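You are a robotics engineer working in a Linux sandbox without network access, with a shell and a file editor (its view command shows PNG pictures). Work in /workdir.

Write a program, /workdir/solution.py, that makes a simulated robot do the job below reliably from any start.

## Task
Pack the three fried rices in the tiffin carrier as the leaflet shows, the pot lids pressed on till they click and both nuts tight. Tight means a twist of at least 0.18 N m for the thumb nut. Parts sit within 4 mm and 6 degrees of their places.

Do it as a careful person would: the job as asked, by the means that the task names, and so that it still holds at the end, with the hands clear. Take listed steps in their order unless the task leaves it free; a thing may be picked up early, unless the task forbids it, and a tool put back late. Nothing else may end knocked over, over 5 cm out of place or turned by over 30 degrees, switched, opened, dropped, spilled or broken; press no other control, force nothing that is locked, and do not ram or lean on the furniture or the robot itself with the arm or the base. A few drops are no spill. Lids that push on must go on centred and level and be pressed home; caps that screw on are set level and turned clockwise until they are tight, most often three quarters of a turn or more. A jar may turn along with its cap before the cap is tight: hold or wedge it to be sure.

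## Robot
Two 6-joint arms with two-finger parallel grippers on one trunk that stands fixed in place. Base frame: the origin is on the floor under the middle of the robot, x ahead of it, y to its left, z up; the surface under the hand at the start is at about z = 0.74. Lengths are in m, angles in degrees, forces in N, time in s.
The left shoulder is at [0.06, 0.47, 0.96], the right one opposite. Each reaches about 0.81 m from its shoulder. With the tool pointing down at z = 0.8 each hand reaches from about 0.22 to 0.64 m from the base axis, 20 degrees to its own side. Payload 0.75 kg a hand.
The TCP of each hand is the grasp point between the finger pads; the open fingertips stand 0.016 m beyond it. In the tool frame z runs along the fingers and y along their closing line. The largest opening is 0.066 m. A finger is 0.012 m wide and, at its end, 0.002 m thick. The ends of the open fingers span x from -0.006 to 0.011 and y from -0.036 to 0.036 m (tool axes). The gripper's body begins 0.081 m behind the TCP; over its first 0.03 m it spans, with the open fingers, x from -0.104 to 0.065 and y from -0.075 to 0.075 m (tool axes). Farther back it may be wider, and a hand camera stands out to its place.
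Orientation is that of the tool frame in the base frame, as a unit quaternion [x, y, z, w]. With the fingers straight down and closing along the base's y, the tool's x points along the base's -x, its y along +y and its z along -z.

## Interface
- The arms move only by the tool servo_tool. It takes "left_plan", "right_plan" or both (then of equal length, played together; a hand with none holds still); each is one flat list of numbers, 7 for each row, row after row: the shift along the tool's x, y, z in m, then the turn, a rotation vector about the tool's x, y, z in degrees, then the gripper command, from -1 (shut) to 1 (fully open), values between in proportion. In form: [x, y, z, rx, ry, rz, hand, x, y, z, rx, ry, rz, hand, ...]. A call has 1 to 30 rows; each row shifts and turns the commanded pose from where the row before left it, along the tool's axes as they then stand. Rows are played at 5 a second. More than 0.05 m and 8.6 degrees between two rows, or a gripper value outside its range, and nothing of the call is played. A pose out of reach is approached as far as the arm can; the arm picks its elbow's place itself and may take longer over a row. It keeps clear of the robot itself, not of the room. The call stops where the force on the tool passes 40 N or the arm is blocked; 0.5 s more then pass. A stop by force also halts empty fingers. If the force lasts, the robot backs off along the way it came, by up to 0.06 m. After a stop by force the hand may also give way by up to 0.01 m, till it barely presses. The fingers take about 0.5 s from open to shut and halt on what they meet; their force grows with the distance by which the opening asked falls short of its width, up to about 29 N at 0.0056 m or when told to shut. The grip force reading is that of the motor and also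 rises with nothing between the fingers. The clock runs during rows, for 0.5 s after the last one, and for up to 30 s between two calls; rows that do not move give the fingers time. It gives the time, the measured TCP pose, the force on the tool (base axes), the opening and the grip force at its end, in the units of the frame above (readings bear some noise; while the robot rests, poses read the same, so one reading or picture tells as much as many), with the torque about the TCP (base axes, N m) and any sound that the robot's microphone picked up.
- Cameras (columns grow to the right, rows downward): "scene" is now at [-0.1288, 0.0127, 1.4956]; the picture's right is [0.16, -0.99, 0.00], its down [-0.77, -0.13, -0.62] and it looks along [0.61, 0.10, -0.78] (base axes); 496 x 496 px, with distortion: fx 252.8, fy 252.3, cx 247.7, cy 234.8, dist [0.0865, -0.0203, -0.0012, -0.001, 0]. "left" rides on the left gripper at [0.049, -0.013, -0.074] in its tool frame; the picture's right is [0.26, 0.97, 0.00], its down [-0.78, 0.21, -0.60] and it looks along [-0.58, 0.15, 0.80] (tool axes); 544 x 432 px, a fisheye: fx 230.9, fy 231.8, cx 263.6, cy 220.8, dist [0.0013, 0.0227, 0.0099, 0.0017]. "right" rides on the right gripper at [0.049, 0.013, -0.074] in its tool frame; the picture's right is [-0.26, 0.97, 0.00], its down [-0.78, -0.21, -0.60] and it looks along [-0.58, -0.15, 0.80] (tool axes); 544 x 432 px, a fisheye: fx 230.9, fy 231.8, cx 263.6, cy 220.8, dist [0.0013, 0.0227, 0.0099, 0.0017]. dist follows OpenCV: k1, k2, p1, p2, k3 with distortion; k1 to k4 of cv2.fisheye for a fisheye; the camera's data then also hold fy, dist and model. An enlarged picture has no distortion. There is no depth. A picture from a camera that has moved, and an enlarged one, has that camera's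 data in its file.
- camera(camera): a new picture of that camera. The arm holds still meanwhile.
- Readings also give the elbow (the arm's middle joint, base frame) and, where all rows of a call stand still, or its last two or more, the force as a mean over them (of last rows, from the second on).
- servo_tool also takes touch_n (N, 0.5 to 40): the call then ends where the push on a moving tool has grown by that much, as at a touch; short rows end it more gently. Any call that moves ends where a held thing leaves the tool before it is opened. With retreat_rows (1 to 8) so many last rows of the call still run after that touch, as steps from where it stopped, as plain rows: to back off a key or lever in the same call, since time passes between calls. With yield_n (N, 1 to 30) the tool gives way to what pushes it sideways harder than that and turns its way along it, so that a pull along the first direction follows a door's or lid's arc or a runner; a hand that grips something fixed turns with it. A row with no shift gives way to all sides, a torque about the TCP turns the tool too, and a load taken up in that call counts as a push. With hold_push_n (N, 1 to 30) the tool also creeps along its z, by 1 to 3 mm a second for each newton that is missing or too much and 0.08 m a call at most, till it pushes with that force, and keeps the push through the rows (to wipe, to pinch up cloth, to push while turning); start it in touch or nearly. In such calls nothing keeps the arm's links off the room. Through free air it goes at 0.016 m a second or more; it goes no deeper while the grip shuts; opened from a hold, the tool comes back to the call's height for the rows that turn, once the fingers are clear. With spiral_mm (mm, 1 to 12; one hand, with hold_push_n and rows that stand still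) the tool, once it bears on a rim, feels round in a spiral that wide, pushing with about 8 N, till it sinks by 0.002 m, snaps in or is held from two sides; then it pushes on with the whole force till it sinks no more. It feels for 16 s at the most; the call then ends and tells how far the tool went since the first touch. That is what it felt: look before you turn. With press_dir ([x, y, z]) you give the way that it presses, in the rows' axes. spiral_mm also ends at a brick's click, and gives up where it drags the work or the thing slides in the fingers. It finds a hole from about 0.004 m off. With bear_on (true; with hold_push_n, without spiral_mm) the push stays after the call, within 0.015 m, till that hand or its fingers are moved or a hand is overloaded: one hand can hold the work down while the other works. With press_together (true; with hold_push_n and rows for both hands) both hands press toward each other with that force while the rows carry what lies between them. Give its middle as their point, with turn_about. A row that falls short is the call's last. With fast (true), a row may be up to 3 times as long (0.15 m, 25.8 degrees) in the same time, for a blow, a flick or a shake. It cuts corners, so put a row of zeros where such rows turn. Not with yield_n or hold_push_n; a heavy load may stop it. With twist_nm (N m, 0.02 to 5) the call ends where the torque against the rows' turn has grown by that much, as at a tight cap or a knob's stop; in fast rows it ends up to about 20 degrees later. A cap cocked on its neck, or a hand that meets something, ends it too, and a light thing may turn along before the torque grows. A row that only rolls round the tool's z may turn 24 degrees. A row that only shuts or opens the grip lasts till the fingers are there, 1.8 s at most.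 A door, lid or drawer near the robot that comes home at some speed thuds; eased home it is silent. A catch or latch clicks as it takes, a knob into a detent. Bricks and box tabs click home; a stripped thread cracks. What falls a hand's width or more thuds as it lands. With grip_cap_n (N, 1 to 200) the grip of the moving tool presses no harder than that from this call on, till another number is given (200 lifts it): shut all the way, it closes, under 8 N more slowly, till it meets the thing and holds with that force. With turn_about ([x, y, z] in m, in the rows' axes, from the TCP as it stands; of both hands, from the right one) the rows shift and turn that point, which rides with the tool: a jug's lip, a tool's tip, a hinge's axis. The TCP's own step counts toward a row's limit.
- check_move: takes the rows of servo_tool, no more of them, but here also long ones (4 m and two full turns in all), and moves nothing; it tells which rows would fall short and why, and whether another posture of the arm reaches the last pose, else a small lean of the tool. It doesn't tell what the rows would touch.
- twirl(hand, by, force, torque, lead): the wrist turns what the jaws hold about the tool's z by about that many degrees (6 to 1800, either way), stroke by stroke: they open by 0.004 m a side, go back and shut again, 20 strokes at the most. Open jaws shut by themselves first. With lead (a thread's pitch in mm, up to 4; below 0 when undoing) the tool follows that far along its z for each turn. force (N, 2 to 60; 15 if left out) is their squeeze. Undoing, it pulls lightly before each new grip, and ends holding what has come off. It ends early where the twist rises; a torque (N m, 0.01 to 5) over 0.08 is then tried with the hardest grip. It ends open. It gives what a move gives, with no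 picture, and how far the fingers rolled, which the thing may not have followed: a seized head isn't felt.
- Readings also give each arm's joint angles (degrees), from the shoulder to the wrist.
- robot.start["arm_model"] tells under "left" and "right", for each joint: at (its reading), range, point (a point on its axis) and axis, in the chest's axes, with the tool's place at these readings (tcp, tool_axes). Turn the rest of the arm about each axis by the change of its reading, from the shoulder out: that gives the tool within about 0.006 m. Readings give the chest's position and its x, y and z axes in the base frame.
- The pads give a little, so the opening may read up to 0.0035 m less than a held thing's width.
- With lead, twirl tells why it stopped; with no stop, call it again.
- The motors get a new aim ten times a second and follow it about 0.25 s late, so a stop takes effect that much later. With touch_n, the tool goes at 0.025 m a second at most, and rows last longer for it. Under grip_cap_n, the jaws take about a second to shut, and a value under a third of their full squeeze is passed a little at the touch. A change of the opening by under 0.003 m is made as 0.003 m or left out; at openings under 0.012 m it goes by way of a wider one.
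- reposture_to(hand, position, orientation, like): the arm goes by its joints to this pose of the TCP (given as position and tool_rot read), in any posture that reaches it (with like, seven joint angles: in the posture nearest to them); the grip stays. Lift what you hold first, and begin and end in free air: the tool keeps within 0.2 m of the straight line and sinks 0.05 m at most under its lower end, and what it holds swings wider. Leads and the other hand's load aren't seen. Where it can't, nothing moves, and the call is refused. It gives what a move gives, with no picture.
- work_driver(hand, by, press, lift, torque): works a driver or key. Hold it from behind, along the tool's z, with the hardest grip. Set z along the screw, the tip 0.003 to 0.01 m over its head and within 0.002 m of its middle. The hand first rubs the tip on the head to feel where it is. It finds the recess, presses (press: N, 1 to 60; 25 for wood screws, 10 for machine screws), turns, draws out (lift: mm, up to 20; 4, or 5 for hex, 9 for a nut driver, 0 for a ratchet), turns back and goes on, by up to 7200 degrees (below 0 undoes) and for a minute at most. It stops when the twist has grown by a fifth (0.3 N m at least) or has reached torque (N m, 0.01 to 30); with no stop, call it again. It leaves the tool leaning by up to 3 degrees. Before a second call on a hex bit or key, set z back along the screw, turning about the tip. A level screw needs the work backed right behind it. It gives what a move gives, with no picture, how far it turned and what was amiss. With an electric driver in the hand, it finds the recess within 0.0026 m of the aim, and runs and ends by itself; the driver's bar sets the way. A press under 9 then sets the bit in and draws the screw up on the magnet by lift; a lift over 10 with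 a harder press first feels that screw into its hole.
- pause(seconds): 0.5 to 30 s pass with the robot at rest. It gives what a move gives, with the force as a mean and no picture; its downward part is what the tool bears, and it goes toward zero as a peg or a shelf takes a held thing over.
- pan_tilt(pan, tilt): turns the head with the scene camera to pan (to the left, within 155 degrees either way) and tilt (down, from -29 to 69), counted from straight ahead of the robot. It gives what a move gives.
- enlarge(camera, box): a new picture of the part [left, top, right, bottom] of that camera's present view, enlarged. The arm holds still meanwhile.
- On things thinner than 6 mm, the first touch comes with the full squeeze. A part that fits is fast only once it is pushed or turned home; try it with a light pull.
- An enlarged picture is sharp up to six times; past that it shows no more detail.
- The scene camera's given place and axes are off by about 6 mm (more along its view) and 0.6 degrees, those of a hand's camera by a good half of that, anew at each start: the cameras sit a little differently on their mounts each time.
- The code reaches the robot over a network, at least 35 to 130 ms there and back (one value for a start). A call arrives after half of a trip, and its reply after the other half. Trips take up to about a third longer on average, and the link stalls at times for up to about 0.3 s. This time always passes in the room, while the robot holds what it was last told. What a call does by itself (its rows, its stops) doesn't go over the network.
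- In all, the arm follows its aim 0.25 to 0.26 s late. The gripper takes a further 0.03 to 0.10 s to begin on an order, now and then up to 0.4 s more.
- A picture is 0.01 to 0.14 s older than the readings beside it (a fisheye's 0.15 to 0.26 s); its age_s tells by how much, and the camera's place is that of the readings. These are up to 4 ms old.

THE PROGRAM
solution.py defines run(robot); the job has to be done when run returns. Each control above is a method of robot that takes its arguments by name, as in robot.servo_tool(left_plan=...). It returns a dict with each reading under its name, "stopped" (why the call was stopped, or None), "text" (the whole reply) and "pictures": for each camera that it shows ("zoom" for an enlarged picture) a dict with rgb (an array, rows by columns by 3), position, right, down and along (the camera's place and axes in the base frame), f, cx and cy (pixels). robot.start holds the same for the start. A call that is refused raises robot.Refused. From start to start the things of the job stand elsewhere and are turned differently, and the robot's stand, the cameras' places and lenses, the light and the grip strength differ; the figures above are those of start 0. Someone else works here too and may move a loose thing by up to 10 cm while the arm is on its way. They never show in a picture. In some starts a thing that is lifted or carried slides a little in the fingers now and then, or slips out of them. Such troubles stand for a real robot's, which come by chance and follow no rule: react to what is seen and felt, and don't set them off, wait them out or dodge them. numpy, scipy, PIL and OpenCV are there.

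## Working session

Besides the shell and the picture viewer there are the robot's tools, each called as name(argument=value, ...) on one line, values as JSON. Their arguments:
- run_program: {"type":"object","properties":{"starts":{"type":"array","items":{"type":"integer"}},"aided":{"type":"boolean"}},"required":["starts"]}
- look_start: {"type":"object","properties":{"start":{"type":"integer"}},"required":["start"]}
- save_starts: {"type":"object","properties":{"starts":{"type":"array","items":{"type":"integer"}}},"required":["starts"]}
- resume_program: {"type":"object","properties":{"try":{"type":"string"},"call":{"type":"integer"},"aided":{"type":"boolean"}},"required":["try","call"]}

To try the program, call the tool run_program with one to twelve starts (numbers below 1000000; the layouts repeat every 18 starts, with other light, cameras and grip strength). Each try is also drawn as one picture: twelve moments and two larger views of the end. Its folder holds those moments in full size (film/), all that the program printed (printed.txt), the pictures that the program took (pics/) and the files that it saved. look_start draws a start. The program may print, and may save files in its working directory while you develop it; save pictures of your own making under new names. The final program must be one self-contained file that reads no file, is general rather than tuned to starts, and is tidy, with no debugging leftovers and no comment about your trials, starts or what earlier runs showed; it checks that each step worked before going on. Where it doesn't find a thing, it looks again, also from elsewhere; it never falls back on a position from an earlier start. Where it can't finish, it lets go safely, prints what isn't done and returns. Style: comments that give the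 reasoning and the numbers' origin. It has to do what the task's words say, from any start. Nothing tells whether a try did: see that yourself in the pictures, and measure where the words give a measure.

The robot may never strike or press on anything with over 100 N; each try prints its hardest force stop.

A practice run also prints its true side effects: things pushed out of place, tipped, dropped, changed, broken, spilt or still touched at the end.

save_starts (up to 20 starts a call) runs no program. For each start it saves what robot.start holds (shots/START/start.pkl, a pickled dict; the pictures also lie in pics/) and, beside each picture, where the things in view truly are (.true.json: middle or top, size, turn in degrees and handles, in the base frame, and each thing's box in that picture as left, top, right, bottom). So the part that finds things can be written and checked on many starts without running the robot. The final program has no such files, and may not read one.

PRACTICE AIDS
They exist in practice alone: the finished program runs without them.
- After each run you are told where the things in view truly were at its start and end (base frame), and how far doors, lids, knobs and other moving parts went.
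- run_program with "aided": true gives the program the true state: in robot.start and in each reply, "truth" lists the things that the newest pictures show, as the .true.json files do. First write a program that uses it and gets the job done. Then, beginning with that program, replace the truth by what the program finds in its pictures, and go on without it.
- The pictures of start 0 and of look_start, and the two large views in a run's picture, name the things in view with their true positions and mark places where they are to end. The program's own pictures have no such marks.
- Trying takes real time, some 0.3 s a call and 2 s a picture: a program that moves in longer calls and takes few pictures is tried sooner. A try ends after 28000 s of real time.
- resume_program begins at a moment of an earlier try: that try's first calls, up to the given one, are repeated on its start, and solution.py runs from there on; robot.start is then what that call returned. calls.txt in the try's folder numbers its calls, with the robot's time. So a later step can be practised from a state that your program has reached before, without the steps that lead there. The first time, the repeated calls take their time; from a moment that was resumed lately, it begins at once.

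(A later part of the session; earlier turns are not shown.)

```bash
cd /workdir; cat src/30_vision.py src/50_arm.py
```

```text
# ---------------------------------------------------------------- pictures
# Changes are taken relative to the brightness, so that an edge's strength does not
# depend on the light. Colour counts more than brightness, which shadows change too.
TONE = np.array([[0.33, 1.1, 0.45], [0.34, -1.1, 0.45], [0.33, 0, -0.9]], np.float32)
EDGE = 0.03     # relative change per pixel that counts as half an edge


class View:
    """A picture with its camera. T is the camera's pose: right, down, along, place."""

    def __init__(self, picture, T=None):
        self.rgb = np.asarray(picture["rgb"])
        self.height, self.width = self.rgb.shape[:2]
        self.f = np.array([picture["f"], picture.get("fy", picture["f"])])
        self.centre = np.array([picture["cx"], picture["cy"]]) - PIXEL_ORIGIN
        self.model, self.dist = picture.get("model"), picture.get("dist")
        axes = np.column_stack([picture[k] for k in ("right", "down", "along")])
        self.T = pose(picture["position"], Rotation.from_matrix(axes).as_matrix()) if T is None else T
        self.smooth = cv2.GaussianBlur(self.rgb.astype(np.float32), (0, 0), 0.8) + 14
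        self._maps = {}

    def project(self, points):
        c = (points - self.T[:3, 3]) @ self.T[:3, :3]
        if self.model == "fisheye":
            rho = np.maximum(np.hypot(c[..., 0], c[..., 1]), 1e-9)
            a = np.arctan2(rho, c[..., 2])
            k, b = self.dist, np.minimum(a, 1.5) ** 2
            xy = c[..., :2] * (a * (1 + b * (k[0] + b * (k[1] + b * (k[2] + b * k[3])))) / rho)[..., None]
        else:
            xy = c[..., :2] / np.maximum(c[..., 2:], 1e-4)
            if self.dist is not None:
                k1, k2, p1, p2, _ = self.dist
                x, y = xy[..., 0], xy[..., 1]
                b = np.minimum(x * x + y * y, 3.0)
                g = 1 + b * (k1 + b * k2)
                xy = np.stack([x * g + 2 * p1 * x * y + p2 * (b + 2 * x * x),
                               y * g + 2 * p2 * x * y + p1 * (b + 2 * y * y)], -1)
        return xy * self.f + self.centre

    def rays(self, pixels):
        """Unit sight lines (base axes) through pixels."""
        xy = (np.asarray(pixels, float).reshape(-1, 2) - self.centre) / self.f
        if self.model == "fisheye":
            r = np.maximum(norm(xy, axis=1), 1e-9)
            a, k = r.copy(), self.dist
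            for _ in range(12):
                b = a * a
                a = 0.4 * a + 0.6 * r / (1 + b * (k[0] + b * (k[1] + b * (k[2] + b * k[3]))))
            c = np.c_[xy * (np.sin(a) / r)[:, None], np.cos(a)]
        else:
            if self.dist is not None:
                xy = cv2.undistortPoints(xy[:, None], np.eye(3), np.array(self.dist))[:, 0]
            c = unit(np.c_[xy, np.ones(len(xy))])
        return c @ self.T[:3, :3].T

    def on_level(self, pixels, z):
        """Where the sight lines through pixels meet the level z."""
        d = self.rays(pixels)
        return self.T[:3, 3] + d * ((z - self.T[2, 3]) / np.minimum(d[:, 2], -1e-3))[:, None]

    def shows(self, uv, margin=3):
        ok = ((uv >= margin) & (uv <= np.array([self.width, self.height]) - 1 - margin)).all(-1)
        if self.model == "fisheye":     # the lens draws a circle of 272 px radius
            ok &= norm(uv - self.centre, axis=-1) < 266 - margin
        return ok

    def edge_maps(self, reach):
        """Edge strength (0..1) for 8 directions of the normal, spread by reach pixels."""
        if not self._maps:
            tone = cv2.transform(cv2.log(self.smooth), TONE.T)
            gx, gy = (cv2.Sobel(tone, -1, *d, scale=1 / 8) for d in ((1, 0), (0, 1)))
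            xx, yy, xy = (cv2.GaussianBlur(cv2.transform(a * b, np.ones((1, 3))), (0, 0), 1.0)
                          for a, b in ((gx, gx), (gy, gy), (gx, gy)))
            scale = 1 / (xx + yy + EDGE ** 2)
            along, across = (xx - yy) * scale, 2 * xy * scale
            self._maps[0] = [np.maximum(along * np.float32(np.cos(a)) + across * np.float32(np.sin(a)), 0) ** 2
                             for a in np.arange(8) * np.pi / 4]
        if reach not in self._maps:
            disc = cv2.getStructuringElement(cv2.MORPH_RECT, (2 * (reach // 2) + 1,) * 2)
            self._maps[reach] = np.array([cv2.blur(cv2.dilate(m, disc), (reach | 1,) * 2) for m in self._maps[0]])
        return self._maps[reach]


def sample(image, uv):
    """Bilinear samples of an image at pixel places of shape (n, m, 2)."""
    return cv2.remap(image, uv.astype(np.float32), None, cv2.INTER_LINEAR, borderMode=cv2.BORDER_REPLICATE)


class Freedom:
    """Things and views that may move together about centre, with covariance cov
    (shift in m, turn in rad, base axes)."""

    def __init__(self, members, centre, cov):
        self.members, self.centre = list(members), np.array(centre, float)
        values, vectors = np.linalg.eigh(np.diag(np.square(cov)) if np.ndim(cov) == 1 else cov)
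        keep = values > 1e-14
        self.root = vectors[:, keep] * np.sqrt(values[keep])
        self.cov = self.root @ self.root.T


def spread(shift, turn):
    """Standard deviations for a Freedom from mm and degrees (one value or three)."""
    return np.r_[np.broadcast_to(shift, 3) * 1e-3, rad(np.broadcast_to(turn, 3))]


class Fit:
    """Moves things and cameras till the things' edges lie on the pictures' edges.

    The unknowns x are the Freedoms' twists in units of their standard deviations.
    """

    def __init__(self, views, things, freedoms, blockers=(), gap=4.0):
        self.views, self.things, self.freedoms, self.gap = views, list(things), freedoms, gap
        self.blockers = [b for b in blockers if b not in self.things]
        self.start = {m: m.T for f in freedoms for m in f.members}
        self.cuts = np.cumsum([0] + [f.root.shape[1] for f in freedoms])
        self.x = np.zeros(self.cuts[-1])
        self.support, self.seen, self.score = {}, {}, 0.0

    def move_to(self, x):
        self.x = x
        for member, T in self.start.items():
            for i, f in reversed(list(enumerate(self.freedoms))):
                if member in f.members:
                    T = twisted(T, f.root @ x[self.cuts[i]:self.cuts[i + 1]], f.centre)
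            member.T = T

    def pick(self, gap, margin=3):
        """Choose edge points that each view can see, about gap pixels apart."""
        self.picked = []
        for view in self.views:
            eye, parts = view.T[:3, 3], []
            for k, thing in enumerate(self.things):
                if not any((thing in f.members) != (view in f.members) for f in self.freedoms) and self.freedoms:
                    continue
                P, D = thing.shape.edges(apply(inv(thing.T), eye))
                W = apply(thing.T, P)
                uv = view.project(W)
                run = norm(view.project(W + D @ thing.T[:3, :3].T * thing.shape.step) - uv, axis=1)
                ok = view.shows(uv, margin)
                total = np.cumsum(np.minimum(run / gap, 1) * ok)
                keep = np.flatnonzero(np.diff(np.floor(total), prepend=0) > 0)
                parts.append((np.full(len(keep), k), P[keep], D[keep], W[keep]))
            if not parts:
                continue
            owner, P, D, W = (np.concatenate(a) for a in zip(*parts))
            free = np.ones(len(W), bool)
            for thing in self.things + self.blockers:
                back = inv(thing.T)
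                slack = 0.0003 if thing in self.things else -0.001
                free &= ~thing.shape.hides(apply(back, W), apply(back, eye), slack)
            if free.any():
                self.picked.append((view, owner[free], P[free], D[free]))

    def linearise(self):
        """For each view: pixels, normals, and how the pixels move with x."""
        poses = np.array([t.T for t in self.things])
        for view, owner, P, D in self.picked:
            R = poses[owner, :3, :3]
            W = np.einsum("nij,nj->ni", R, P) + poses[owner, :3, 3]
            uv = view.project(W)
            G = np.stack([(view.project(W + e) - uv) / 1e-5 for e in np.eye(3) * 1e-5], -1)
            along = unit(np.einsum("nij,nj->ni", G, np.einsum("nij,nj->ni", R, D)))
            J = np.zeros((len(W), 2, len(self.x)))
            for i, f in enumerate(self.freedoms):
                sign = np.array([t in f.members for t in self.things], float)[owner] - (view in f.members)
                if sign.any():
                    full = np.concatenate([G, cross((W - f.centre)[:, None], G)], -1)
                    J[:, :, self.cuts[i]:self.cuts[i + 1]] = full @ f.root * sign[:, None, None]
            yield view, owner, uv, np.c_[-along[:, 1], along[:, 0]], J

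    def search(self, tries=1500, points=350):
        """Coarse stage: random poses drawn from the prior, scored on spread edge
        maps, then drawn again closer and closer round the best ones."""
        self.pick(self.gap, margin=-20)
        data = list(self.linearise())
        if not data:
            return self
        rng = np.random.default_rng(0)
        skip = max(1, sum(len(d[2]) for d in data) // points)
        data = [(v, uv[::skip], np.rint(np.arctan2(n[::skip, 1], n[::skip, 0]) * 8 / np.pi).astype(int) % 8, J[::skip])
                for v, _, uv, n, J in data]
        J = np.concatenate([d[3] for d in data]).reshape(-1, len(self.x))
        power, modes = np.linalg.eigh(J.T @ J * 2 / len(J))
        pixels = np.sqrt(np.maximum(power, 1e-9))     # mean pixel travel per sigma of each mode
        count = len(J) / 2
        best, radius = np.zeros((1, len(self.x))), pixels.max()
        while True:
            reach = int(np.clip(radius / 2.5, 1, 9)) | 1
            steps = rng.standard_normal((tries, len(self.x))) * np.minimum(radius / pixels, 1.2) @ modes.T
            X = best[np.arange(tries) % len(best)] + steps
            X[:len(best)] = best
            score = -0.004 * ((X + self.x) ** 2).sum(1)
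            for view, uv, way, J in data:
                at = (X.astype(np.float32) @ J.reshape(-1, len(self.x)).T.astype(np.float32)
                      + (uv.ravel() + 0.5).astype(np.float32)).astype(np.int32)
                u, v = at[:, 0::2].clip(0, view.width - 1), at[:, 1::2].clip(0, view.height - 1)
                score += view.edge_maps(reach).ravel()[(way * view.height + v) * view.width + u].sum(1) / count
            best = X[np.argsort(-score)[:max(4, int(min(radius, 10) * 4))]]
            if radius < 1.0:
                break
            radius *= 0.5
            tries = max(400, tries * 2 // 3)
        self.move_to(self.x + best[0])
        return self

    def refine(self, widths=(3.0, 1.5, 0.8)):
        """Fine stage: pull each point onto an edge along its normal, by weights
        that narrow from round to round (widths in pixels)."""
        information = np.eye(len(self.x))
        for turn, width in enumerate(widths):
            if turn in (0, len(widths) - 1):
                self.pick(self.gap)
            data = list(self.linearise())
            if not data:
                self.support = {t: 0.0 for t in self.things}
                self.seen = {t: 0 for t in self.things}
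                return self
            found = [edge_peaks(view, uv, n, int(2.5 * width) + 3) for view, _, uv, n, _ in data]
            place, strength = (np.concatenate(a) for a in zip(*found))
            A = np.concatenate([np.einsum("ni,nij->nj", n, J) for _, _, _, n, J in data])
            owner = np.concatenate([d[1] for d in data])
            # Neighbouring points err alike, so a thing's points count as 40 at most.
            share = np.minimum(1, 40 / np.bincount(owner).clip(1))[owner] ** 0.75
            dx = np.zeros(len(self.x))
            for w in (width, width * 0.8, width * 0.6, width * 0.6):
                w = max(w, 0.6)
                like = strength * np.exp(-0.5 * ((place - (A @ dx)[:, None]) / w) ** 2)
                total = like.sum(1)
                weight = total / (total + 0.15) * share / 0.5 ** 2
                target = (like * place).sum(1) / (total + 1e-9)
                information = np.eye(len(self.x)) + A.T @ (A * weight[:, None])
                dx = np.linalg.solve(information, A.T @ (weight * target) - self.x)
            self.move_to(self.x + dx)
        self.miss = place - (A @ dx)[:, None]
        self.hit = (strength * np.exp(-0.5 * self.miss ** 2)).max(1)
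        self.seen = {t: int((owner == k).sum()) for k, t in enumerate(self.things)}
        self.support = {t: self.hit[owner == k].sum() / max(self.seen[t], 1) for k, t in enumerate(self.things)}
        self.score = self.hit.mean()
        self.cov = np.linalg.inv(information)
        for i, f in enumerate(self.freedoms):
            part = slice(self.cuts[i], self.cuts[i + 1])
            f.cov = f.root @ self.cov[part, part] @ f.root.T
        return self


def edge_peaks(view, uv, normals, reach):
    """The three strongest edges within reach pixels along each normal:
    their offsets and strengths (0..1)."""
    steps = np.arange(-reach - 2, reach + 3)
    line = uv[:, None] + normals[:, None] * steps[:, None]
    side = 1.5 * np.c_[normals[:, 1], -normals[:, 0]][:, None]
    left, middle, right = (sample(view.smooth, line + s * side) for s in (-1, 0, 1))
    profile = (left + middle + right) / 3
    level = profile[:, :-4] + profile[:, 4:]
    rise = profile[:, 2:] - profile[:, :-2]
    a, b, c, skew = (np.sqrt((((d / level) @ TONE) ** 2).sum(2)) for d in
                     (rise[:, :-2], rise[:, 1:-1], rise[:, 2:], (right - left)[:, 2:-2]))
    # skew is large where an edge crosses at an angle.
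    strength = ((b > a) & (b >= c)) * b * b / (b * b + 1.3 * skew ** 2 + EDGE ** 2)
    place = steps[2:-2] + 0.5 * (a - c) / np.minimum(a - 2 * b + c, -1e-9)
    top = np.argsort(-strength, 1)[:, :3]
    return np.take_along_axis(place, top, 1).clip(-reach, reach), np.take_along_axis(strength, top, 1)
# ---------------------------------------------------------------- the arms
# Lengths and ranges follow robot.start["arm_model"]. The ranges are cut back so that
# neither the elbow nor the wrist comes near its straight position.
UPPER_ARM, FOREARM, HAND = np.array([0.06, 0, 0.3]), 0.3, 0.1997
RANGE = rad([[-170, -95, 33, -160, 18, -165], [170, 62, 168, 160, 118, 165]])
FRICTION = rad([0.13, 1.05, 0.35, 0.07, 0.18, 0.07])    # how far a moving joint trails its aim
STIFFNESS = np.array([43, 265, 227, 78, 37, 10.0])      # N m per rad, as on arms of this type
# How far the true hand may lie from its readings (standard deviations):
PASSING = spread(1.5, 0.35)     # the part that is new once the arm has moved
ERRORS = np.r_[rad([1.5, 1.5, 2, 3, 2, 2.5]),           # joint offsets
               rad([0.2, 0.3, 0.5, 1.0, 1.0, 0.1]),     # sag per N m of gravity
               rad(np.full(12, 0.3)),                   # once a turn, as from an eccentric gear
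               spread(6, 0.3), spread(1.5, 0.3),        # seats of shoulder and hand
               PASSING]


class Trouble(Exception):
    """A step went otherwise than planned. The caller looks at the scene anew."""


class Arm:
    """One arm. q holds its joint readings, T the best estimate of the true tool pose.

    A Kalman filter learns the difference from the hand camera's pictures.
    """

    def __init__(self, robot, name):
        self.robot, self.name = robot, name
        self.shoulder = np.array([0.06, 0.47 if name == "left" else -0.47, 0.96])
        self.errors, self.cov = np.zeros(len(ERRORS)), np.diag(ERRORS ** 2)
        self.friction = FRICTION.copy()
        self.opening = 66.0                 # as asked, in mm
        self.held = None                    # the thing in the hand
        self.grip = self.anchor = None      # its pose in the tool frame: as last seen, and as taken
        self.snaps = 0                      # how many snaps were heard during this arm's moves
        self.read(robot.start)
        self.aim, self.q_seen = self.fk(self.q), self.q

    def links(self, q):
        """The tool's pose, and a point on each joint's axis with that axis."""
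        upper = rot_z(q[0]) @ rot_y(q[1])
        fore = upper @ rot_y(q[2])
        rolled = fore @ rot_z(q[3])
        R = rolled @ rot_y(q[4]) @ rot_z(q[5])
        elbow = self.shoulder + upper @ UPPER_ARM
        wrist = elbow + fore[:, 2] * FOREARM
        return (pose(wrist + R[:, 2] * HAND, R), np.array([self.shoulder, self.shoulder, elbow, wrist, wrist, wrist]),
                np.array([UP, upper[:, 1], upper[:, 1], fore[:, 2], rolled[:, 1], R[:, 2]]))

    def fk(self, q):
        return self.links(q)[0]

    def jacobian(self, q):
        T, points, axes = self.links(q)
        return np.vstack([cross(axes, T[:3, 3] - points).T, axes.T])

    def ik(self, T):
        """Joint angles with the elbow up. Out of reach, the elbow comes out straight."""
        w = T[:3, 3] - T[:3, 2] * HAND - self.shoulder
        upper, d = norm(UPPER_ARM), norm(w)
        azimuth, drop = np.arctan2(w[1], w[0]), np.arctan2(np.hypot(w[0], w[1]), w[2])
        a, b = (np.arccos(min(1, (u * u + d * d - v * v) / (2 * u * d))) for u, v in ((upper, FOREARM), (FOREARM, upper)))
        shoulder = drop - a - np.arctan2(UPPER_ARM[0], UPPER_ARM[2])
        M = (rot_z(azimuth) @ rot_y(drop + b)).T @ T[:3, :3]
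        return np.array([azimuth, shoulder, drop + b - shoulder, np.arctan2(M[1, 2], M[0, 2]),
                         np.arctan2(np.hypot(M[0, 2], M[1, 2]), M[2, 2]), np.arctan2(M[2, 1], -M[2, 0])])

    def strain(self, T):
        """How awkward a pose is for the arm: 0 is easy, inf is out of range."""
        q = self.ik(T)
        room = np.minimum(q - RANGE[0], RANGE[1] - q)
        return np.inf if room.min() < 0 else (np.maximum(1 - room / rad(25), 0) ** 2).sum() + 0.1 * q[5] ** 2

    # ---- from readings to true poses
    def effects(self, q):
        """How the errors act: on the joints, and as a further twist of the tool."""
        T, points, axes = self.links(q)
        p, R = T[:3, 3], T[:3, :3]
        # Guessed masses (kg) of upper arm, forearm, hand and load; the filter scales them.
        masses = [(0.8, 1, 0.4 * points[1] + 0.6 * points[2]), (0.75, 2, 0.55 * points[2] + 0.45 * points[3]),
                  (0.9, 5, 0.6 * points[3] + 0.4 * p), (0.25 * (self.held is not None and self.held.kind == "tier"), 5, p)]
        gravity = sum(9.8 * m * (np.arange(6) <= last) * cross(at - points, axes)[:, 2] for m, last, at in masses)
        on_joints = np.hstack([np.diag(v) for v in (np.ones(6), gravity, np.sin(q), np.cos(q))])
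        at_shoulder = np.eye(6)
        at_shoulder[:3, 3:] = cross(np.eye(3), p - self.shoulder).T
        return on_joints, np.hstack([at_shoulder, np.kron(np.eye(2), R), np.eye(6)])

    def true_pose(self, q):
        on_joints, on_tool = self.effects(q)
        return twisted(self.fk(q + on_joints @ self.errors[:24]), on_tool @ self.errors[24:])

    def reading_for(self, T):
        q = self.ik(T @ inv(self.T) @ self.fk(self.q))
        for _ in range(3):
            q = self.ik(self.fk(q) @ inv(self.true_pose(q)) @ T)
        return q

    def doubt(self):
        """Covariance of the tool's pose now. Call it once before each learn()."""
        keep = np.ones(len(ERRORS))
        keep[-6:] = 0.95 * np.exp(-norm(self.q - self.q_seen) / rad(60))
        self.errors = self.errors * keep
        self.cov = self.cov * np.outer(keep, keep) + np.diag((1 - keep ** 2) * ERRORS ** 2)
        self.q_seen = self.q
        self.place(self.q)
        on_joints, on_tool = self.effects(self.q)
        self.H = np.hstack([self.jacobian(self.q + on_joints @ self.errors[:24]) @ on_joints, on_tool])
        return self.H @ self.cov @ self.H.T

    def learn(self, T, cov):
        """Take in a fit that began from doubt() and ended at pose T with covariance cov."""
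        before = self.H @ self.cov @ self.H.T
        gain = self.cov @ self.H.T @ np.linalg.inv(before)
        for _ in range(2):
            self.errors = self.errors + gain @ twist_to(self.true_pose(self.q), T)
        self.cov = self.cov - gain @ (before - cov) @ gain.T
        self.place(self.q)

    def place(self, q):
        self.q, self.T = q, self.true_pose(q)
        if self.held:
            self.held.T = self.T @ self.grip

    def read(self, reply):
        self.reply, self.width = reply, reply[self.name + "_width"] / MM
        self.snaps += any(sound in str(reply.get("heard")) for sound in ("snap", "click"))
        self.place(self.ik(pose(reply[self.name + "_position"], Rotation.from_quat(reply[self.name + "_tool_rot"]).as_matrix())))

    # ---- moving
    def send(self, aims, **options):
        """Play a list of joint aims. Returns why the robot stopped early, or None."""
        rows, ends = [], []
        for q in aims:
            for T in blend(ends[-1] if ends else self.aim, self.fk(q), 0.049, rad(8.4)):
                step = inv(ends[-1] if ends else self.aim) @ T
                rows.append([*step[:3, 3], *deg(rotvec(step[:3, :3])), self.opening / 33 - 1])
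                ends.append(T)
        for k in range(0, len(rows), 30):
            self.read(self.robot.servo_tool(**{self.name + "_plan": np.ravel(rows[k:k + 30]).tolist()}, **options))
            self.aim = ends[k:k + 30][-1]
            if self.reply["stopped"] or "out of reach" in self.reply["text"]:
                self.aim = self.fk(self.q)
                return self.reply["stopped"] or "out of reach"
        return None

    def follow(self, path, free=True, force=(0, 0, 0), **options):
        """Take the true tool along a list of poses, pushing with force (N) on the way.

        Each joint's aim runs ahead by what its friction eats, and returns to the
        middle at the end. After a move through free air the remaining miss corrects
        both that lead and the remembered aim.
        """
        qs = np.array([self.q] + [self.reading_for(T) for T in path])
        way, aims = np.zeros(6), []
        for before, q in zip(qs, qs[1:]):
            way = np.where(np.abs(q - before) > rad(0.02), np.sign(q - before), way)
            lead = way * self.friction + self.jacobian(q)[:3].T @ force / STIFFNESS
            aims += [q + lead] if aims else [before + lead, q + lead]
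        stopped = self.send(aims + aims[-1:] + [qs[-1]], **options)
        if stopped and free:
            raise Trouble(f"the {self.name} arm: {stopped}")
        if free:
            miss = self.q - qs[-1]
            chance = np.clip(miss, -rad(0.35), rad(0.35))       # so much may be mere stick and slip
            self.aim = self.fk(self.q - 0.65 * chance)
            self.friction = np.clip(self.friction - 0.4 * way * chance * FRICTION / FRICTION.max(), 0.6 * FRICTION, 1.4 * FRICTION)
        return stopped

    def line(self, T, step=0.012, **options):
        return self.follow(blend(self.T, T, step), **options)

    def miss(self, T, points=(TIPS,)):
        """The largest miss of some points (tool frame); that in height counts less."""
        return norm((apply(self.T, points) - apply(T, points)) * [1, 1, 0.3], axis=1).max()

    def settle(self, T, tolerance=0.9 * MM, points=(TIPS,), step=0.012):
        """Go straight to T and correct by the readings till it is met."""
        for _ in range(4):
            if self.miss(T, points) < tolerance:
                break
            self.line(T, step)
            tolerance *= 1.15

    def set_fingers(self, opening, **options):
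        """Open or shut where the hand is. The arm is left without strain first."""
        self.opening = opening
        self.send([self.ik(self.aim)] * 2, **options)
```

```bash
cd /workdir; cat src/60_cell.py src/70_handling.py
```

```text
# ---------------------------------------------------------------- seeing and finding the way
BOARD_TOP = 0.749       # the task's 0.74 and the board's 9 mm. The cameras are fitted to this level.
CLEAR = 0.02            # the room that the hand keeps on its way


def tool_at(point, azimuth, lean=0.0, bank=0.0):
    """The tool pose with the fingertips at point. They lean forward, toward azimuth, about
    their closing line, and are banked about the forward line."""
    R = rot_z(azimuth) @ rot_x(bank) @ rot_y(np.pi - lean)
    return pose(point - R @ TIPS, R)


class Room:
    """Tells how far a hand, or a thing, would be from a set of things."""

    def __init__(self, things):
        self.things = [(t.shape, inv(t.T)) for t in things]
        clouds = [t.cloud for t in things]
        self.cloud = np.vstack(clouds)
        self.low, self.high = (np.array([f(c, 0) for c in clouds]) for f in (np.min, np.max))

    def points_gap(self, points, far):
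        gap = far
        for k in np.flatnonzero(((self.low < points.max(0) + far) & (self.high > points.min(0) - far)).all(1)):
            near = points[((points > self.low[k] - gap) & (points < self.high[k] + gap)).all(1)]
            if len(near):
                gap = min(gap, self.things[k][0].distance(apply(self.things[k][1], near)).min())
        return gap

    def gap(self, shape, T, far=CLEAR):
        points = apply(T, shape.cloud)
        gap = self.points_gap(points, far)
        near = self.cloud[((self.cloud > points.min(0) - gap) & (self.cloud < points.max(0) + gap)).all(1)]
        return min(gap, shape.distance(apply(inv(T), near)).min()) if len(near) else gap

    def arm_gap(self, arm, T):
        """For all but the fingers. Less 4 mm, as it is less well known where these parts are."""
        elbow, wrist = arm.links(arm.ik(T))[1][2:4]
        forearm = self.points_gap(np.linspace(wrist, elbow, 8), CLEAR + 0.04) - 0.04
        return min(forearm, self.gap(BODY, T, CLEAR + 4 * MM) - 4 * MM)


class Cell:
    """The robot and what it knows of the table."""

    def __init__(self, robot):
        self.robot = robot
        self.arms = [Arm(robot, "left"), Arm(robot, "right")]
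        self.things = []        # all that has been found, the board too
        self.carrier = []       # the frame, then the parts that are packed in it
        self.walls = []         # kept clear of, but not looked for
        for arm in self.arms:
            self.find_mount(arm, View(robot.start["pictures"][arm.name]))

    @staticmethod
    def find_mount(arm, view):
        """Where the hand camera truly sits in the tool frame, from the fingers in its picture."""
        given = inv(arm.fk(arm.q)) @ view.T
        hand, found = Thing("hand", pose(), fingers(round(arm.width))), []
        for start in [np.zeros(3), *(np.eye(3) * 5 * MM), *(np.eye(3) * -5 * MM)]:
            view.T = given
            freedom = Freedom([view], view.T[:3, 3], spread(5, 0.35))
            fit = Fit([view], [hand], [freedom])
            fit.move_to(np.linalg.solve(freedom.root, np.r_[start, 0, 0, 0]))
            fit.search(800).refine()
            found.append((fit.score - 0.003 * fit.x @ fit.x, view.T))
        arm.mount = max(found, key=lambda f: f[0])[1]

    def set_walls(self, board):
        """The table, the leaflet that stands behind the board, and the robot's own trunk."""
        self.board = board
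        around, trunk = Shape(), Shape()
        around.box((-400, 600), (-700, 900), (-100, -9))
        around.box((190, 300), (-270, 270), (-9, 350))
        trunk.box((-200, 155), (-300, 300), (500, 840))
        self.walls = [Thing("wall", board.T, around), Thing("wall", pose(), trunk)]

    def standing(self):
        return [t for t in self.things if all(t is not arm.held for arm in self.arms)]

    def room(self, *without, beside=None):
        """All that stands, but for some things, and the hand of the arm beside with its load."""
        things = [t for t in self.standing() + self.walls if t not in without]
        if beside:
            things += [Thing("hand", beside.T, shape) for shape in (BODY, fingers(round(beside.width)))]
            things += [beside.held] if beside.held else []
        return Room(things)

    def close_up(self, camera, view, centre, radius):
        """An enlarged picture of a ball in the view, or None where it lies too far out."""
        uv = view.project(np.array([centre]))[0]
        half = max(view.f[0] * radius / norm(centre - view.T[:3, 3]), 32)
        if not view.shows(uv[None], 10)[0] or (view.model == "fisheye" and norm(uv - view.centre) + 1.4 * half > 240):
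            return None
        box = np.clip(np.r_[uv - half, uv + half], 0, [view.width, view.height] * 2).round().astype(int)
        return View(self.robot.enlarge(camera=camera, box=box.tolist())["pictures"]["zoom"], view.T)

    def look(self, arm, *targets, close=(), loose=(3, 2), helper=None):
        """Take a picture with the hand camera, and fit to it what the hand holds, the
        hand itself and the targets, which may have moved by loose (mm, degrees).
        close lists balls (centre, radius) to enlarge. With a helper, that arm's camera
        looks too, and takes the enlarged pictures. Returns the fit."""
        arms, held = [arm, helper] if helper else [arm], [arm.held] if arm.held else []
        hands, wide, views, moving = [], [], [], []
        for a in arms:
            doubt = a.doubt()
            own = [View(self.robot.camera(camera=a.name)["pictures"][a.name], a.T @ a.mount)]
            own += [v for v in (self.close_up(a.name, own[0], *ball) for ball in close if a is arms[-1]) if v]
            hands.append(Thing("hand", a.T, fingers(max(0, round(a.width)))))
            moving.append(Freedom(hands[-1:] + own + held * (a is arm), a.T[:3, 3], doubt))
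            wide, views = wide + own[:1], views + own
        everything = self.standing() + held + hands
        groups = [[t] for t in self.standing() if t not in self.carrier and t.kind != "board"] + [self.carrier]
        sought = [g for g in groups if set(g) & set(targets)]

        def in_hand(scale):
            """The pads keep a thing centred and square to them, but it can swing about the closing line."""
            axes, swing = np.kron(np.eye(2), hands[0].T[:3, :3]), 1.5 if arm.held.kind in ("pot", "cap", "nut") else 3
            sizes = scale * spread((1.5, 0.5, 1.5), (1.5, swing, 2))
            return Freedom(held, apply(hands[0].T, TIPS), axes @ np.diag(sizes ** 2) @ axes.T)

        def on_board(group, shift, turn):
            rise, tilt = (0.5, 0.1) if group[0].level else (shift, 1.5 * turn)
            return Freedom(group, group[0].p, spread((shift, shift, rise), (tilt, tilt, turn)))

        def fit_held(grip, scale):
            arm.held.T = hands[0].T @ grip
            fit = Fit(views, held, [in_hand(scale)], everything).search(1000).refine()
            return fit, inv(hands[0].T) @ arm.held.T

        stages = [Fit([v], self.standing(), [m], everything).search().refine((3.0, 1.5)) for v, m in zip(wide, moving)]
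        if held:
            # Starting from the pose in which it was taken keeps small errors from adding up.
            # Only where another pose fits clearly better has the thing slid in the fingers.
            usual, slid = fit_held(arm.anchor, 1), fit_held(arm.grip, 3)
            if slid[0].score > usual[0].score + 0.07:
                arm.anchor = slid[1]
                usual = fit_held(arm.anchor, 1)
            arm.held.T = hands[0].T @ usual[1]
            stages.append(usual[0])
        for group in sought:
            Fit(views, group, [on_board(group, *loose)], everything).search(1000).refine((3.0, 1.5))
        # At last all of it together, so that the errors of the map do not bend the hand's pose.
        x, mapped = np.concatenate([s.x for s in stages]), {t: t.T for g in groups if g not in sought for t in g}
        for stage in stages[:len(arms)]:
            stage.move_to(0 * stage.x)
        if held:
            arm.held.T = hands[0].T @ arm.anchor
            stages[-1].freedoms[0].centre = apply(hands[0].T, TIPS)
        fit = Fit(views, self.standing() + held, [s.freedoms[0] for s in stages]
                  + [on_board(g, *(loose if g in sought else (0.8, 0.5))) for g in groups], hands)
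        fit.move_to(np.r_[x, np.zeros(len(fit.x) - len(x))])
        fit.refine((1.5, 1.0, 0.7))
        for thing, T in mapped.items():
            thing.T = T
        if held:
            arm.grip = inv(hands[0].T) @ arm.held.T
        for a, hand, freedom in zip(arms, hands, moving):
            a.learn(hand.T, freedom.cov)
        return fit

    @staticmethod
    def arch(arm, goal, level, radius):
        """A way to goal: up to level, round the shoulder within radius, and down."""
        def drawn_in(T, radius):
            wrist = T[:3, 3] - T[:3, 2] * HAND - arm.shoulder
            out = norm(wrist[:2]) - min(radius, np.sqrt(max(0.597 ** 2 - wrist[2] ** 2, 0)))
            return shifted(T, -max(out, 0) * unit(wrist * [1, 1, 0]))

        ups = [[drawn_in(P, 1) for P in [T] + blend(T, raised(T, level - T[2, 3]), 0.03)] for T in (arm.T, goal)]
        A, B = (drawn_in(up[-1], radius) for up in ups)
        a, b = (T[:3, 3] - arm.shoulder for T in (A, B))
        a, b = (np.array([np.arctan2(v[1], v[0]), norm(v[:2])]) for v in (a, b))
        # Turning about the vertical keeps a load level. The joints tell which way round it goes.
        change, turn = arm.ik(B) - arm.ik(A), B[:3, :3] @ A[:3, :3].T
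        spin = change[0] - change[5] + wrap(yaw_of(turn) - change[0] + change[5])
        rest = rotvec(rot_z(-spin) @ turn)
        n = int(max(norm((b - a) * [0.55, 1]) / 0.035, (abs(spin) + norm(rest)) / rad(7.5))) + 1
        across = []
        for s in np.arange(1, n + 1) / n:
            azimuth, out = a + s * (b - a)
            p = np.r_[(arm.shoulder + out * heading(azimuth))[:2], level]
            across.append(drawn_in(pose(p, rot_z(s * spin) @ rot(s * rest) @ A[:3, :3]), 1))
        path = [arm.T]
        for T in ups[0][1:] + [A] + across + ups[1][:0:-1] + [goal]:
            if np.abs(T - path[-1]).max() > 1e-5:
                path += blend(path[-1], T, 0.04, rad(8))
        return path[1:] or [goal]

    def other(self, arm):
        return self.arms[arm is self.arms[0]]

    def route(self, arm, goal, opening):
        """The lowest arch to goal that keeps clear of everything, or None."""
        room = self.room(beside=self.other(arm))
        shape = fingers(round(arm.width if arm.held else max(arm.width, opening)))

        def gap(T):
            load = room.gap(arm.held.shape, T @ arm.grip) if arm.held else CLEAR
            return min(load, room.gap(shape, T), room.arm_gap(arm, T))

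        ends = [(T, gap(T)) for T in (arm.T, goal)]

        def clear(T):   # near its ends, the way need only be as clear as they are
            return gap(T) >= min(CLEAR, *(g + 0.15 * norm(T[:2, 3] - E[:2, 3]) for E, g in ends)) - 3 * MM

        rises = np.arange(-int(abs(arm.T[2, 3] - goal[2, 3]) / 0.03), 10) * 0.03
        for rise, radius in sorted(product(rises, (0.6, 0.5, 0.4, 0.3)), key=lambda c: abs(c[0]) + (c[0] < 0) - 0.5 * c[1]):
            path = self.arch(arm, goal, max(arm.T[2, 3], goal[2, 3]) + rise, radius)
            qs = np.array([arm.ik(T) for T in [arm.T] + path])
            within = (qs[1:] > RANGE[0] - rad(6)).all() and (qs[1:] < RANGE[1] + rad(6)).all()
            if within and np.abs(np.diff(qs, axis=0)).max() < rad(35) and all(clear(T) for T in path[1::2] + path[::2]):
                return path
        return None

    def travel(self, arm, goal, opening=None):
        """Go to goal. The other arm makes way first, unless it is at work."""
        if not self.other(arm).held and norm(goal[:2, 3] - arm.shoulder[:2]) > 0.25:
            self.park(self.other(arm))
        opening = arm.opening if opening is None else opening
        path = self.route(arm, goal, opening)
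        if not path:
            raise Trouble(f"no clear way for the {arm.name} arm")
        arm.opening = opening
        arm.follow(path)

    def park(self, arm):
        """Beside the robot, where the hand is out of the other's way and of the head's view."""
        place = tool_at(np.array([0.25, 1.17 * arm.shoulder[1], 1.04]), 0.0)
        if norm(arm.T[:3, 3] - place[:3, 3]) > 0.04:
            self.travel(arm, place)
# ---------------------------------------------------------------- taking and putting
# For each kind, in mm: its width between the fingers, how far they open to take it and the
# heights of the fingertips on it. Then how many turned poses of it are alike.
Hold = namedtuple("Hold", "width opening heights alike")
ROUND = 24
HOLDS = {"tier": Hold(3, 22, [31], 2), "pot": Hold(36, 52, [24], ROUND), "cap": Hold(41, 56, [2], ROUND),
         "lid": Hold(20.6, 40, [16], ROUND), "handle": Hold(16.5, 36, [29], 2), "nut": Hold(26, 42, [6], ROUND),
         "stick": Hold(6.5, 24, [115, 140, 162], ROUND), "paddle": Hold(4, 24, [95, 122], 2),
         "frame": Hold(4, 16, [4.5], 1)}
CUTLERY = ("stick", "paddle")
LEANS = (0, 10, -10, 20, -20, 28, -28, 35, -35, 45, -45, 55, -55)     # leaning, a hand reaches farther
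Plan = namedtuple("Plan", "cost arm grasp turn")


def grasps(kind, leans=LEANS):
    """Tool poses in a thing's own frame, each with a cost."""
    hold = HOLDS[kind]
    for lean, height in product(rad(leans), hold.heights):
        z = UP * (height + 4.5 * abs(np.sin(lean))) * MM      # a leaning fingertip's corner hangs lower
        cost = 2 * lean ** 2 + (lean < 0) * 0.2
        if kind in ("tier", "frame"):
            # A tier by its wall, about midway between the lugs; the frame by the front of its ring.
            sides, widest = ((0, np.pi), 30) if kind == "tier" else ((np.pi,), 60)
            for side, off, way in product(sides, rad(np.arange(-widest, widest + 1, 15)), BOTH):
                tool = tool_at(z + heading(side + off) * 58.5 * MM, side + off + way * np.pi / 2, lean)
                yield cost + 2 * off ** 2 * (kind == "tier"), tool
        else:
            for azimuth in np.arange(hold.alike) * 2 * np.pi / hold.alike + np.pi / 2:
                for along in (0, -18, 18, -33, 33) if kind == "handle" else (0,):
                    yield cost + (along / 28) ** 2, tool_at(z + [0, along * MM, 0], azimuth, lean)


def hover(thing, start, grasp):
    """How far over a grasp the fingertips are well clear of the thing."""
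    if thing.kind in CUTLERY:
        return 0.055            # enough to lift it out of the 45 mm high rack
    top = apply(start, thing.shape.cloud)[:, 2].max() if thing.kind != "frame" else start[2, 3] + 15 * MM
    return top + 16 * MM - apply(start @ grasp, TIPS)[2]


class Handling(Cell):
    @staticmethod
    def awkward(arm, T, rise, opening=0, room=None):
        """The cost of working at tool pose T and up to rise over it."""
        poses = [raised(T, h) for h in np.linspace(0, rise, 2 + int(rise / 0.05))]
        cost = max(arm.strain(P) for P in poses)
        if room and cost < np.inf:
            tips = min(room.gap(fingers(opening), P) for P in poses)
            rest = min(room.arm_gap(arm, P) for P in poses)
            cost += np.inf if min(tips, rest) < 2 * MM else 2 * (1 - min(2 * tips, rest) / CLEAR) ** 2
        return cost

    def plan(self, thing, start, goal, approach, choices=None, arms=None):
        """The best Plan to bring a thing from start to goal, coming down by approach, or None.
        Its turn is that of the thing about its own axis at the goal."""
        hold = HOLDS[thing.kind]
        floor = [t for t in self.things if t.kind == "board"] + self.walls[:1]
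        near, low, known = self.room(thing, *floor), Room(floor), {}

        def cost_at(arm, T, rise, opening, careful=False):
            key = (arm.name, round(rise, 4), opening, careful, (T.round(5) + 0.0).tobytes())
            if key not in known:
                known[key] = self.awkward(arm, T, rise, opening, careful and near)
                if careful and (low.gap(fingers(opening), T) < -MM or low.arm_gap(arm, T) < 4 * MM):
                    known[key] = np.inf
            return known[key]

        options, turns = [], [pose(R=rot_z(a)) for a in np.arange(hold.alike) * 2 * np.pi / hold.alike]
        for (cost, grasp), arm in product(choices or grasps(thing.kind), arms or self.arms):
            pick = (arm, start @ grasp, hover(thing, start, grasp), hold.opening)
            cost += 12 * pick[1][2, 1] ** 2     # fingers that close aslant would shove the thing
            first = cost + cost_at(*pick) if cost < 5 else np.inf
            for turn in turns if first < np.inf else ():
                put = (arm, goal @ turn @ grasp, approach, round(hold.width) + 9)
                options.append((first + cost_at(*put), cost, pick, put, grasp, turn))
        best = Plan(np.inf, None, None, None)
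        for least, cost, pick, put, grasp, turn in sorted(options, key=lambda o: o[0]):
            if least >= best.cost:
                break
            cost += cost_at(*pick, True)
            if cost < best.cost and cost + cost_at(*put, True) < best.cost:
                best = Plan(cost + cost_at(*put, True), pick[0], grasp, turn)
        return best if best.arm else None

    def grab(self, arm, thing, grasp):
        """Shut the fingers on a thing, where it proves to be."""
        hold, over = HOLDS[thing.kind], hover(thing, thing.T, grasp)
        close = [(thing.middle, 0.035)] if thing.kind == "nut" else []
        self.travel(arm, raised(thing.T @ grasp, over), hold.opening)
        self.confirm(thing, self.look(arm, thing, close=close, loose=(4, 4)))
        arm.settle(raised(thing.T @ grasp, over - 8 * MM), 2 * MM)
        self.confirm(thing, self.look(arm, thing, close=close, loose=(1.5, 2)))
        arm.settle(raised(thing.T @ grasp, over - 8 * MM), 1.5 * MM)
        arm.settle(thing.T @ grasp, 1.2 * MM, step=0.01)
        arm.set_fingers(0)
        if abs(arm.width - hold.width) > min(5, hold.width - 1):
            raise Trouble(f"the {thing} is not between the fingers")

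    def confirm(self, thing, fit):
        if fit.support.get(thing, 0) < 0.35:
            raise Trouble(f"the {thing} is not seen where it was")

    def take(self, arm, thing, grasp):
        self.grab(arm, thing, grasp)
        # As the fingers shut, they bring the place they pinch into their middle.
        grip = inv(arm.T) @ thing.T
        arm.held, arm.grip = thing, shifted(grip, [0, -apply(grip @ grasp, TIPS)[1], 0])
        arm.anchor = arm.grip
        arm.line(raised(arm.T, 0.055 if thing.kind in CUTLERY else 0.03), 0.01)
        self.look(arm)

    def let_go(self, arm):
        thing, arm.held = arm.held, None
        arm.aim = arm.fk(arm.q)
        arm.set_fingers(max(HOLDS[thing.kind].width + 9, 15))
        arm.line(raised(arm.T, hover(thing, thing.T, inv(arm.grip))))

    def put_down(self, arm, goal):
        """Set what the hand holds on the board."""
        thing = arm.held
        self.travel(arm, raised(goal, 0.025) @ inv(arm.grip))
        self.look(arm)
        arm.settle(raised(goal, 0.012) @ inv(arm.grip), 2 * MM)
        arm.line(raised(goal, -0.004) @ inv(arm.grip), 0.005, free=False)
        thing.T, thing.level = goal, True
        self.let_go(arm)
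        self.confirm(thing, self.look(arm, thing))

    # ---- room on the board
    def clearance(self, clouds):
        """A function that tells, seen from above, how far points are from the outlines of some clouds of points."""
        cell, back = 2 * MM, inv(self.board.T)

        def cells(points):
            return np.rint((apply(back, points)[..., :2] + 0.5) / cell).astype(np.int32).clip(0, 499)

        free = np.ones((500, 500), np.uint8)
        for cloud in clouds:
            cv2.fillConvexPoly(free, cv2.convexHull(cells(cloud)), 0)
        distance = cv2.distanceTransform(free, cv2.DIST_L2, 5) * cell
        return lambda points: distance[tuple(np.moveaxis(cells(points), -1, 0)[::-1])]

    def spots(self, thing, price, keep_free):
        """Free places on the board for a thing, the best first, and no two of them alike."""
        rack = self.board.cloud[self.board.shape.cloud[:, 2] > 0]
        clearance = self.clearance([t.cloud for t in self.standing() if t not in (thing, self.board)] + [rack, *keep_free])
        places = np.array([[x, y, 0] for x in range(-150, 151, 10) for y in range(-390, 391, 10)]) * MM
        found = []
        for yaw in [0] if HOLDS[thing.kind].alike == ROUND else rad(np.arange(0, 180, 30)):
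            outline = np.vstack([thing.shape.cloud, [0, 0, 0]]) @ rot_z(yaw).T
            # Its inner four fifths must be on the board, with 8 mm to spare.
            on_board = apply(self.board.T, places[(np.abs(places) + 0.8 * outline.max(0) < [0.162, 0.402, 1]).all(1)])
            gaps = clearance(on_board[:, None] + outline).min(1)
            found += [(price(p) + 2 * (1 - min(gap / 0.035, 1)) ** 2, pose(p, rot_z(yaw)))
                      for p, gap in zip(on_board, gaps) if gap > 6 * MM]
        given = []
        for _, T in sorted(found, key=lambda f: f[0]):
            if all(norm(twist_to(T, U) * [1, 1, 1, 0, 0, 0.05]) > 0.025 for U in given):
                given.append(T)
                yield T

    def stretch(self, *points, arms=None):
        """A quick guess at the cost of working at all these points with one arm."""
        return min(sum(max(norm(p[:2] - arm.shoulder[:2]) / 0.1 - 5.3, 0) ** 2 for p in points) for arm in arms or self.arms)

    def find_spot(self, thing, then, arms=None, keep_free=()):
        """A Plan and a free spot to set a thing down flat, or None. From there one of
        arms is to take it on; then gives the Plan for that."""
        def price(p):
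            return self.stretch(thing.p, p) + (4 if arms else 1) * self.stretch(p, arms=arms) + norm(p - thing.p)

        found = []
        if self.plan(thing, thing.T, thing.T, 0):
            for _, spot in zip(range(20), self.spots(thing, price, keep_free)):
                first = self.plan(thing, thing.T, spot, 0.025)
                second = first and then(spot)
                if second:
                    found.append((first.cost + second.cost, first, spot))
                    if min(f[0] for f in found) < 1.5 * len(found):
                        break
        return min(found, key=lambda f: f[0])[1:] if found else None

    def set_aside(self, thing, plan, spot):
        self.take(plan.arm, thing, plan.grasp)
        self.put_down(plan.arm, spot @ plan.turn)
```

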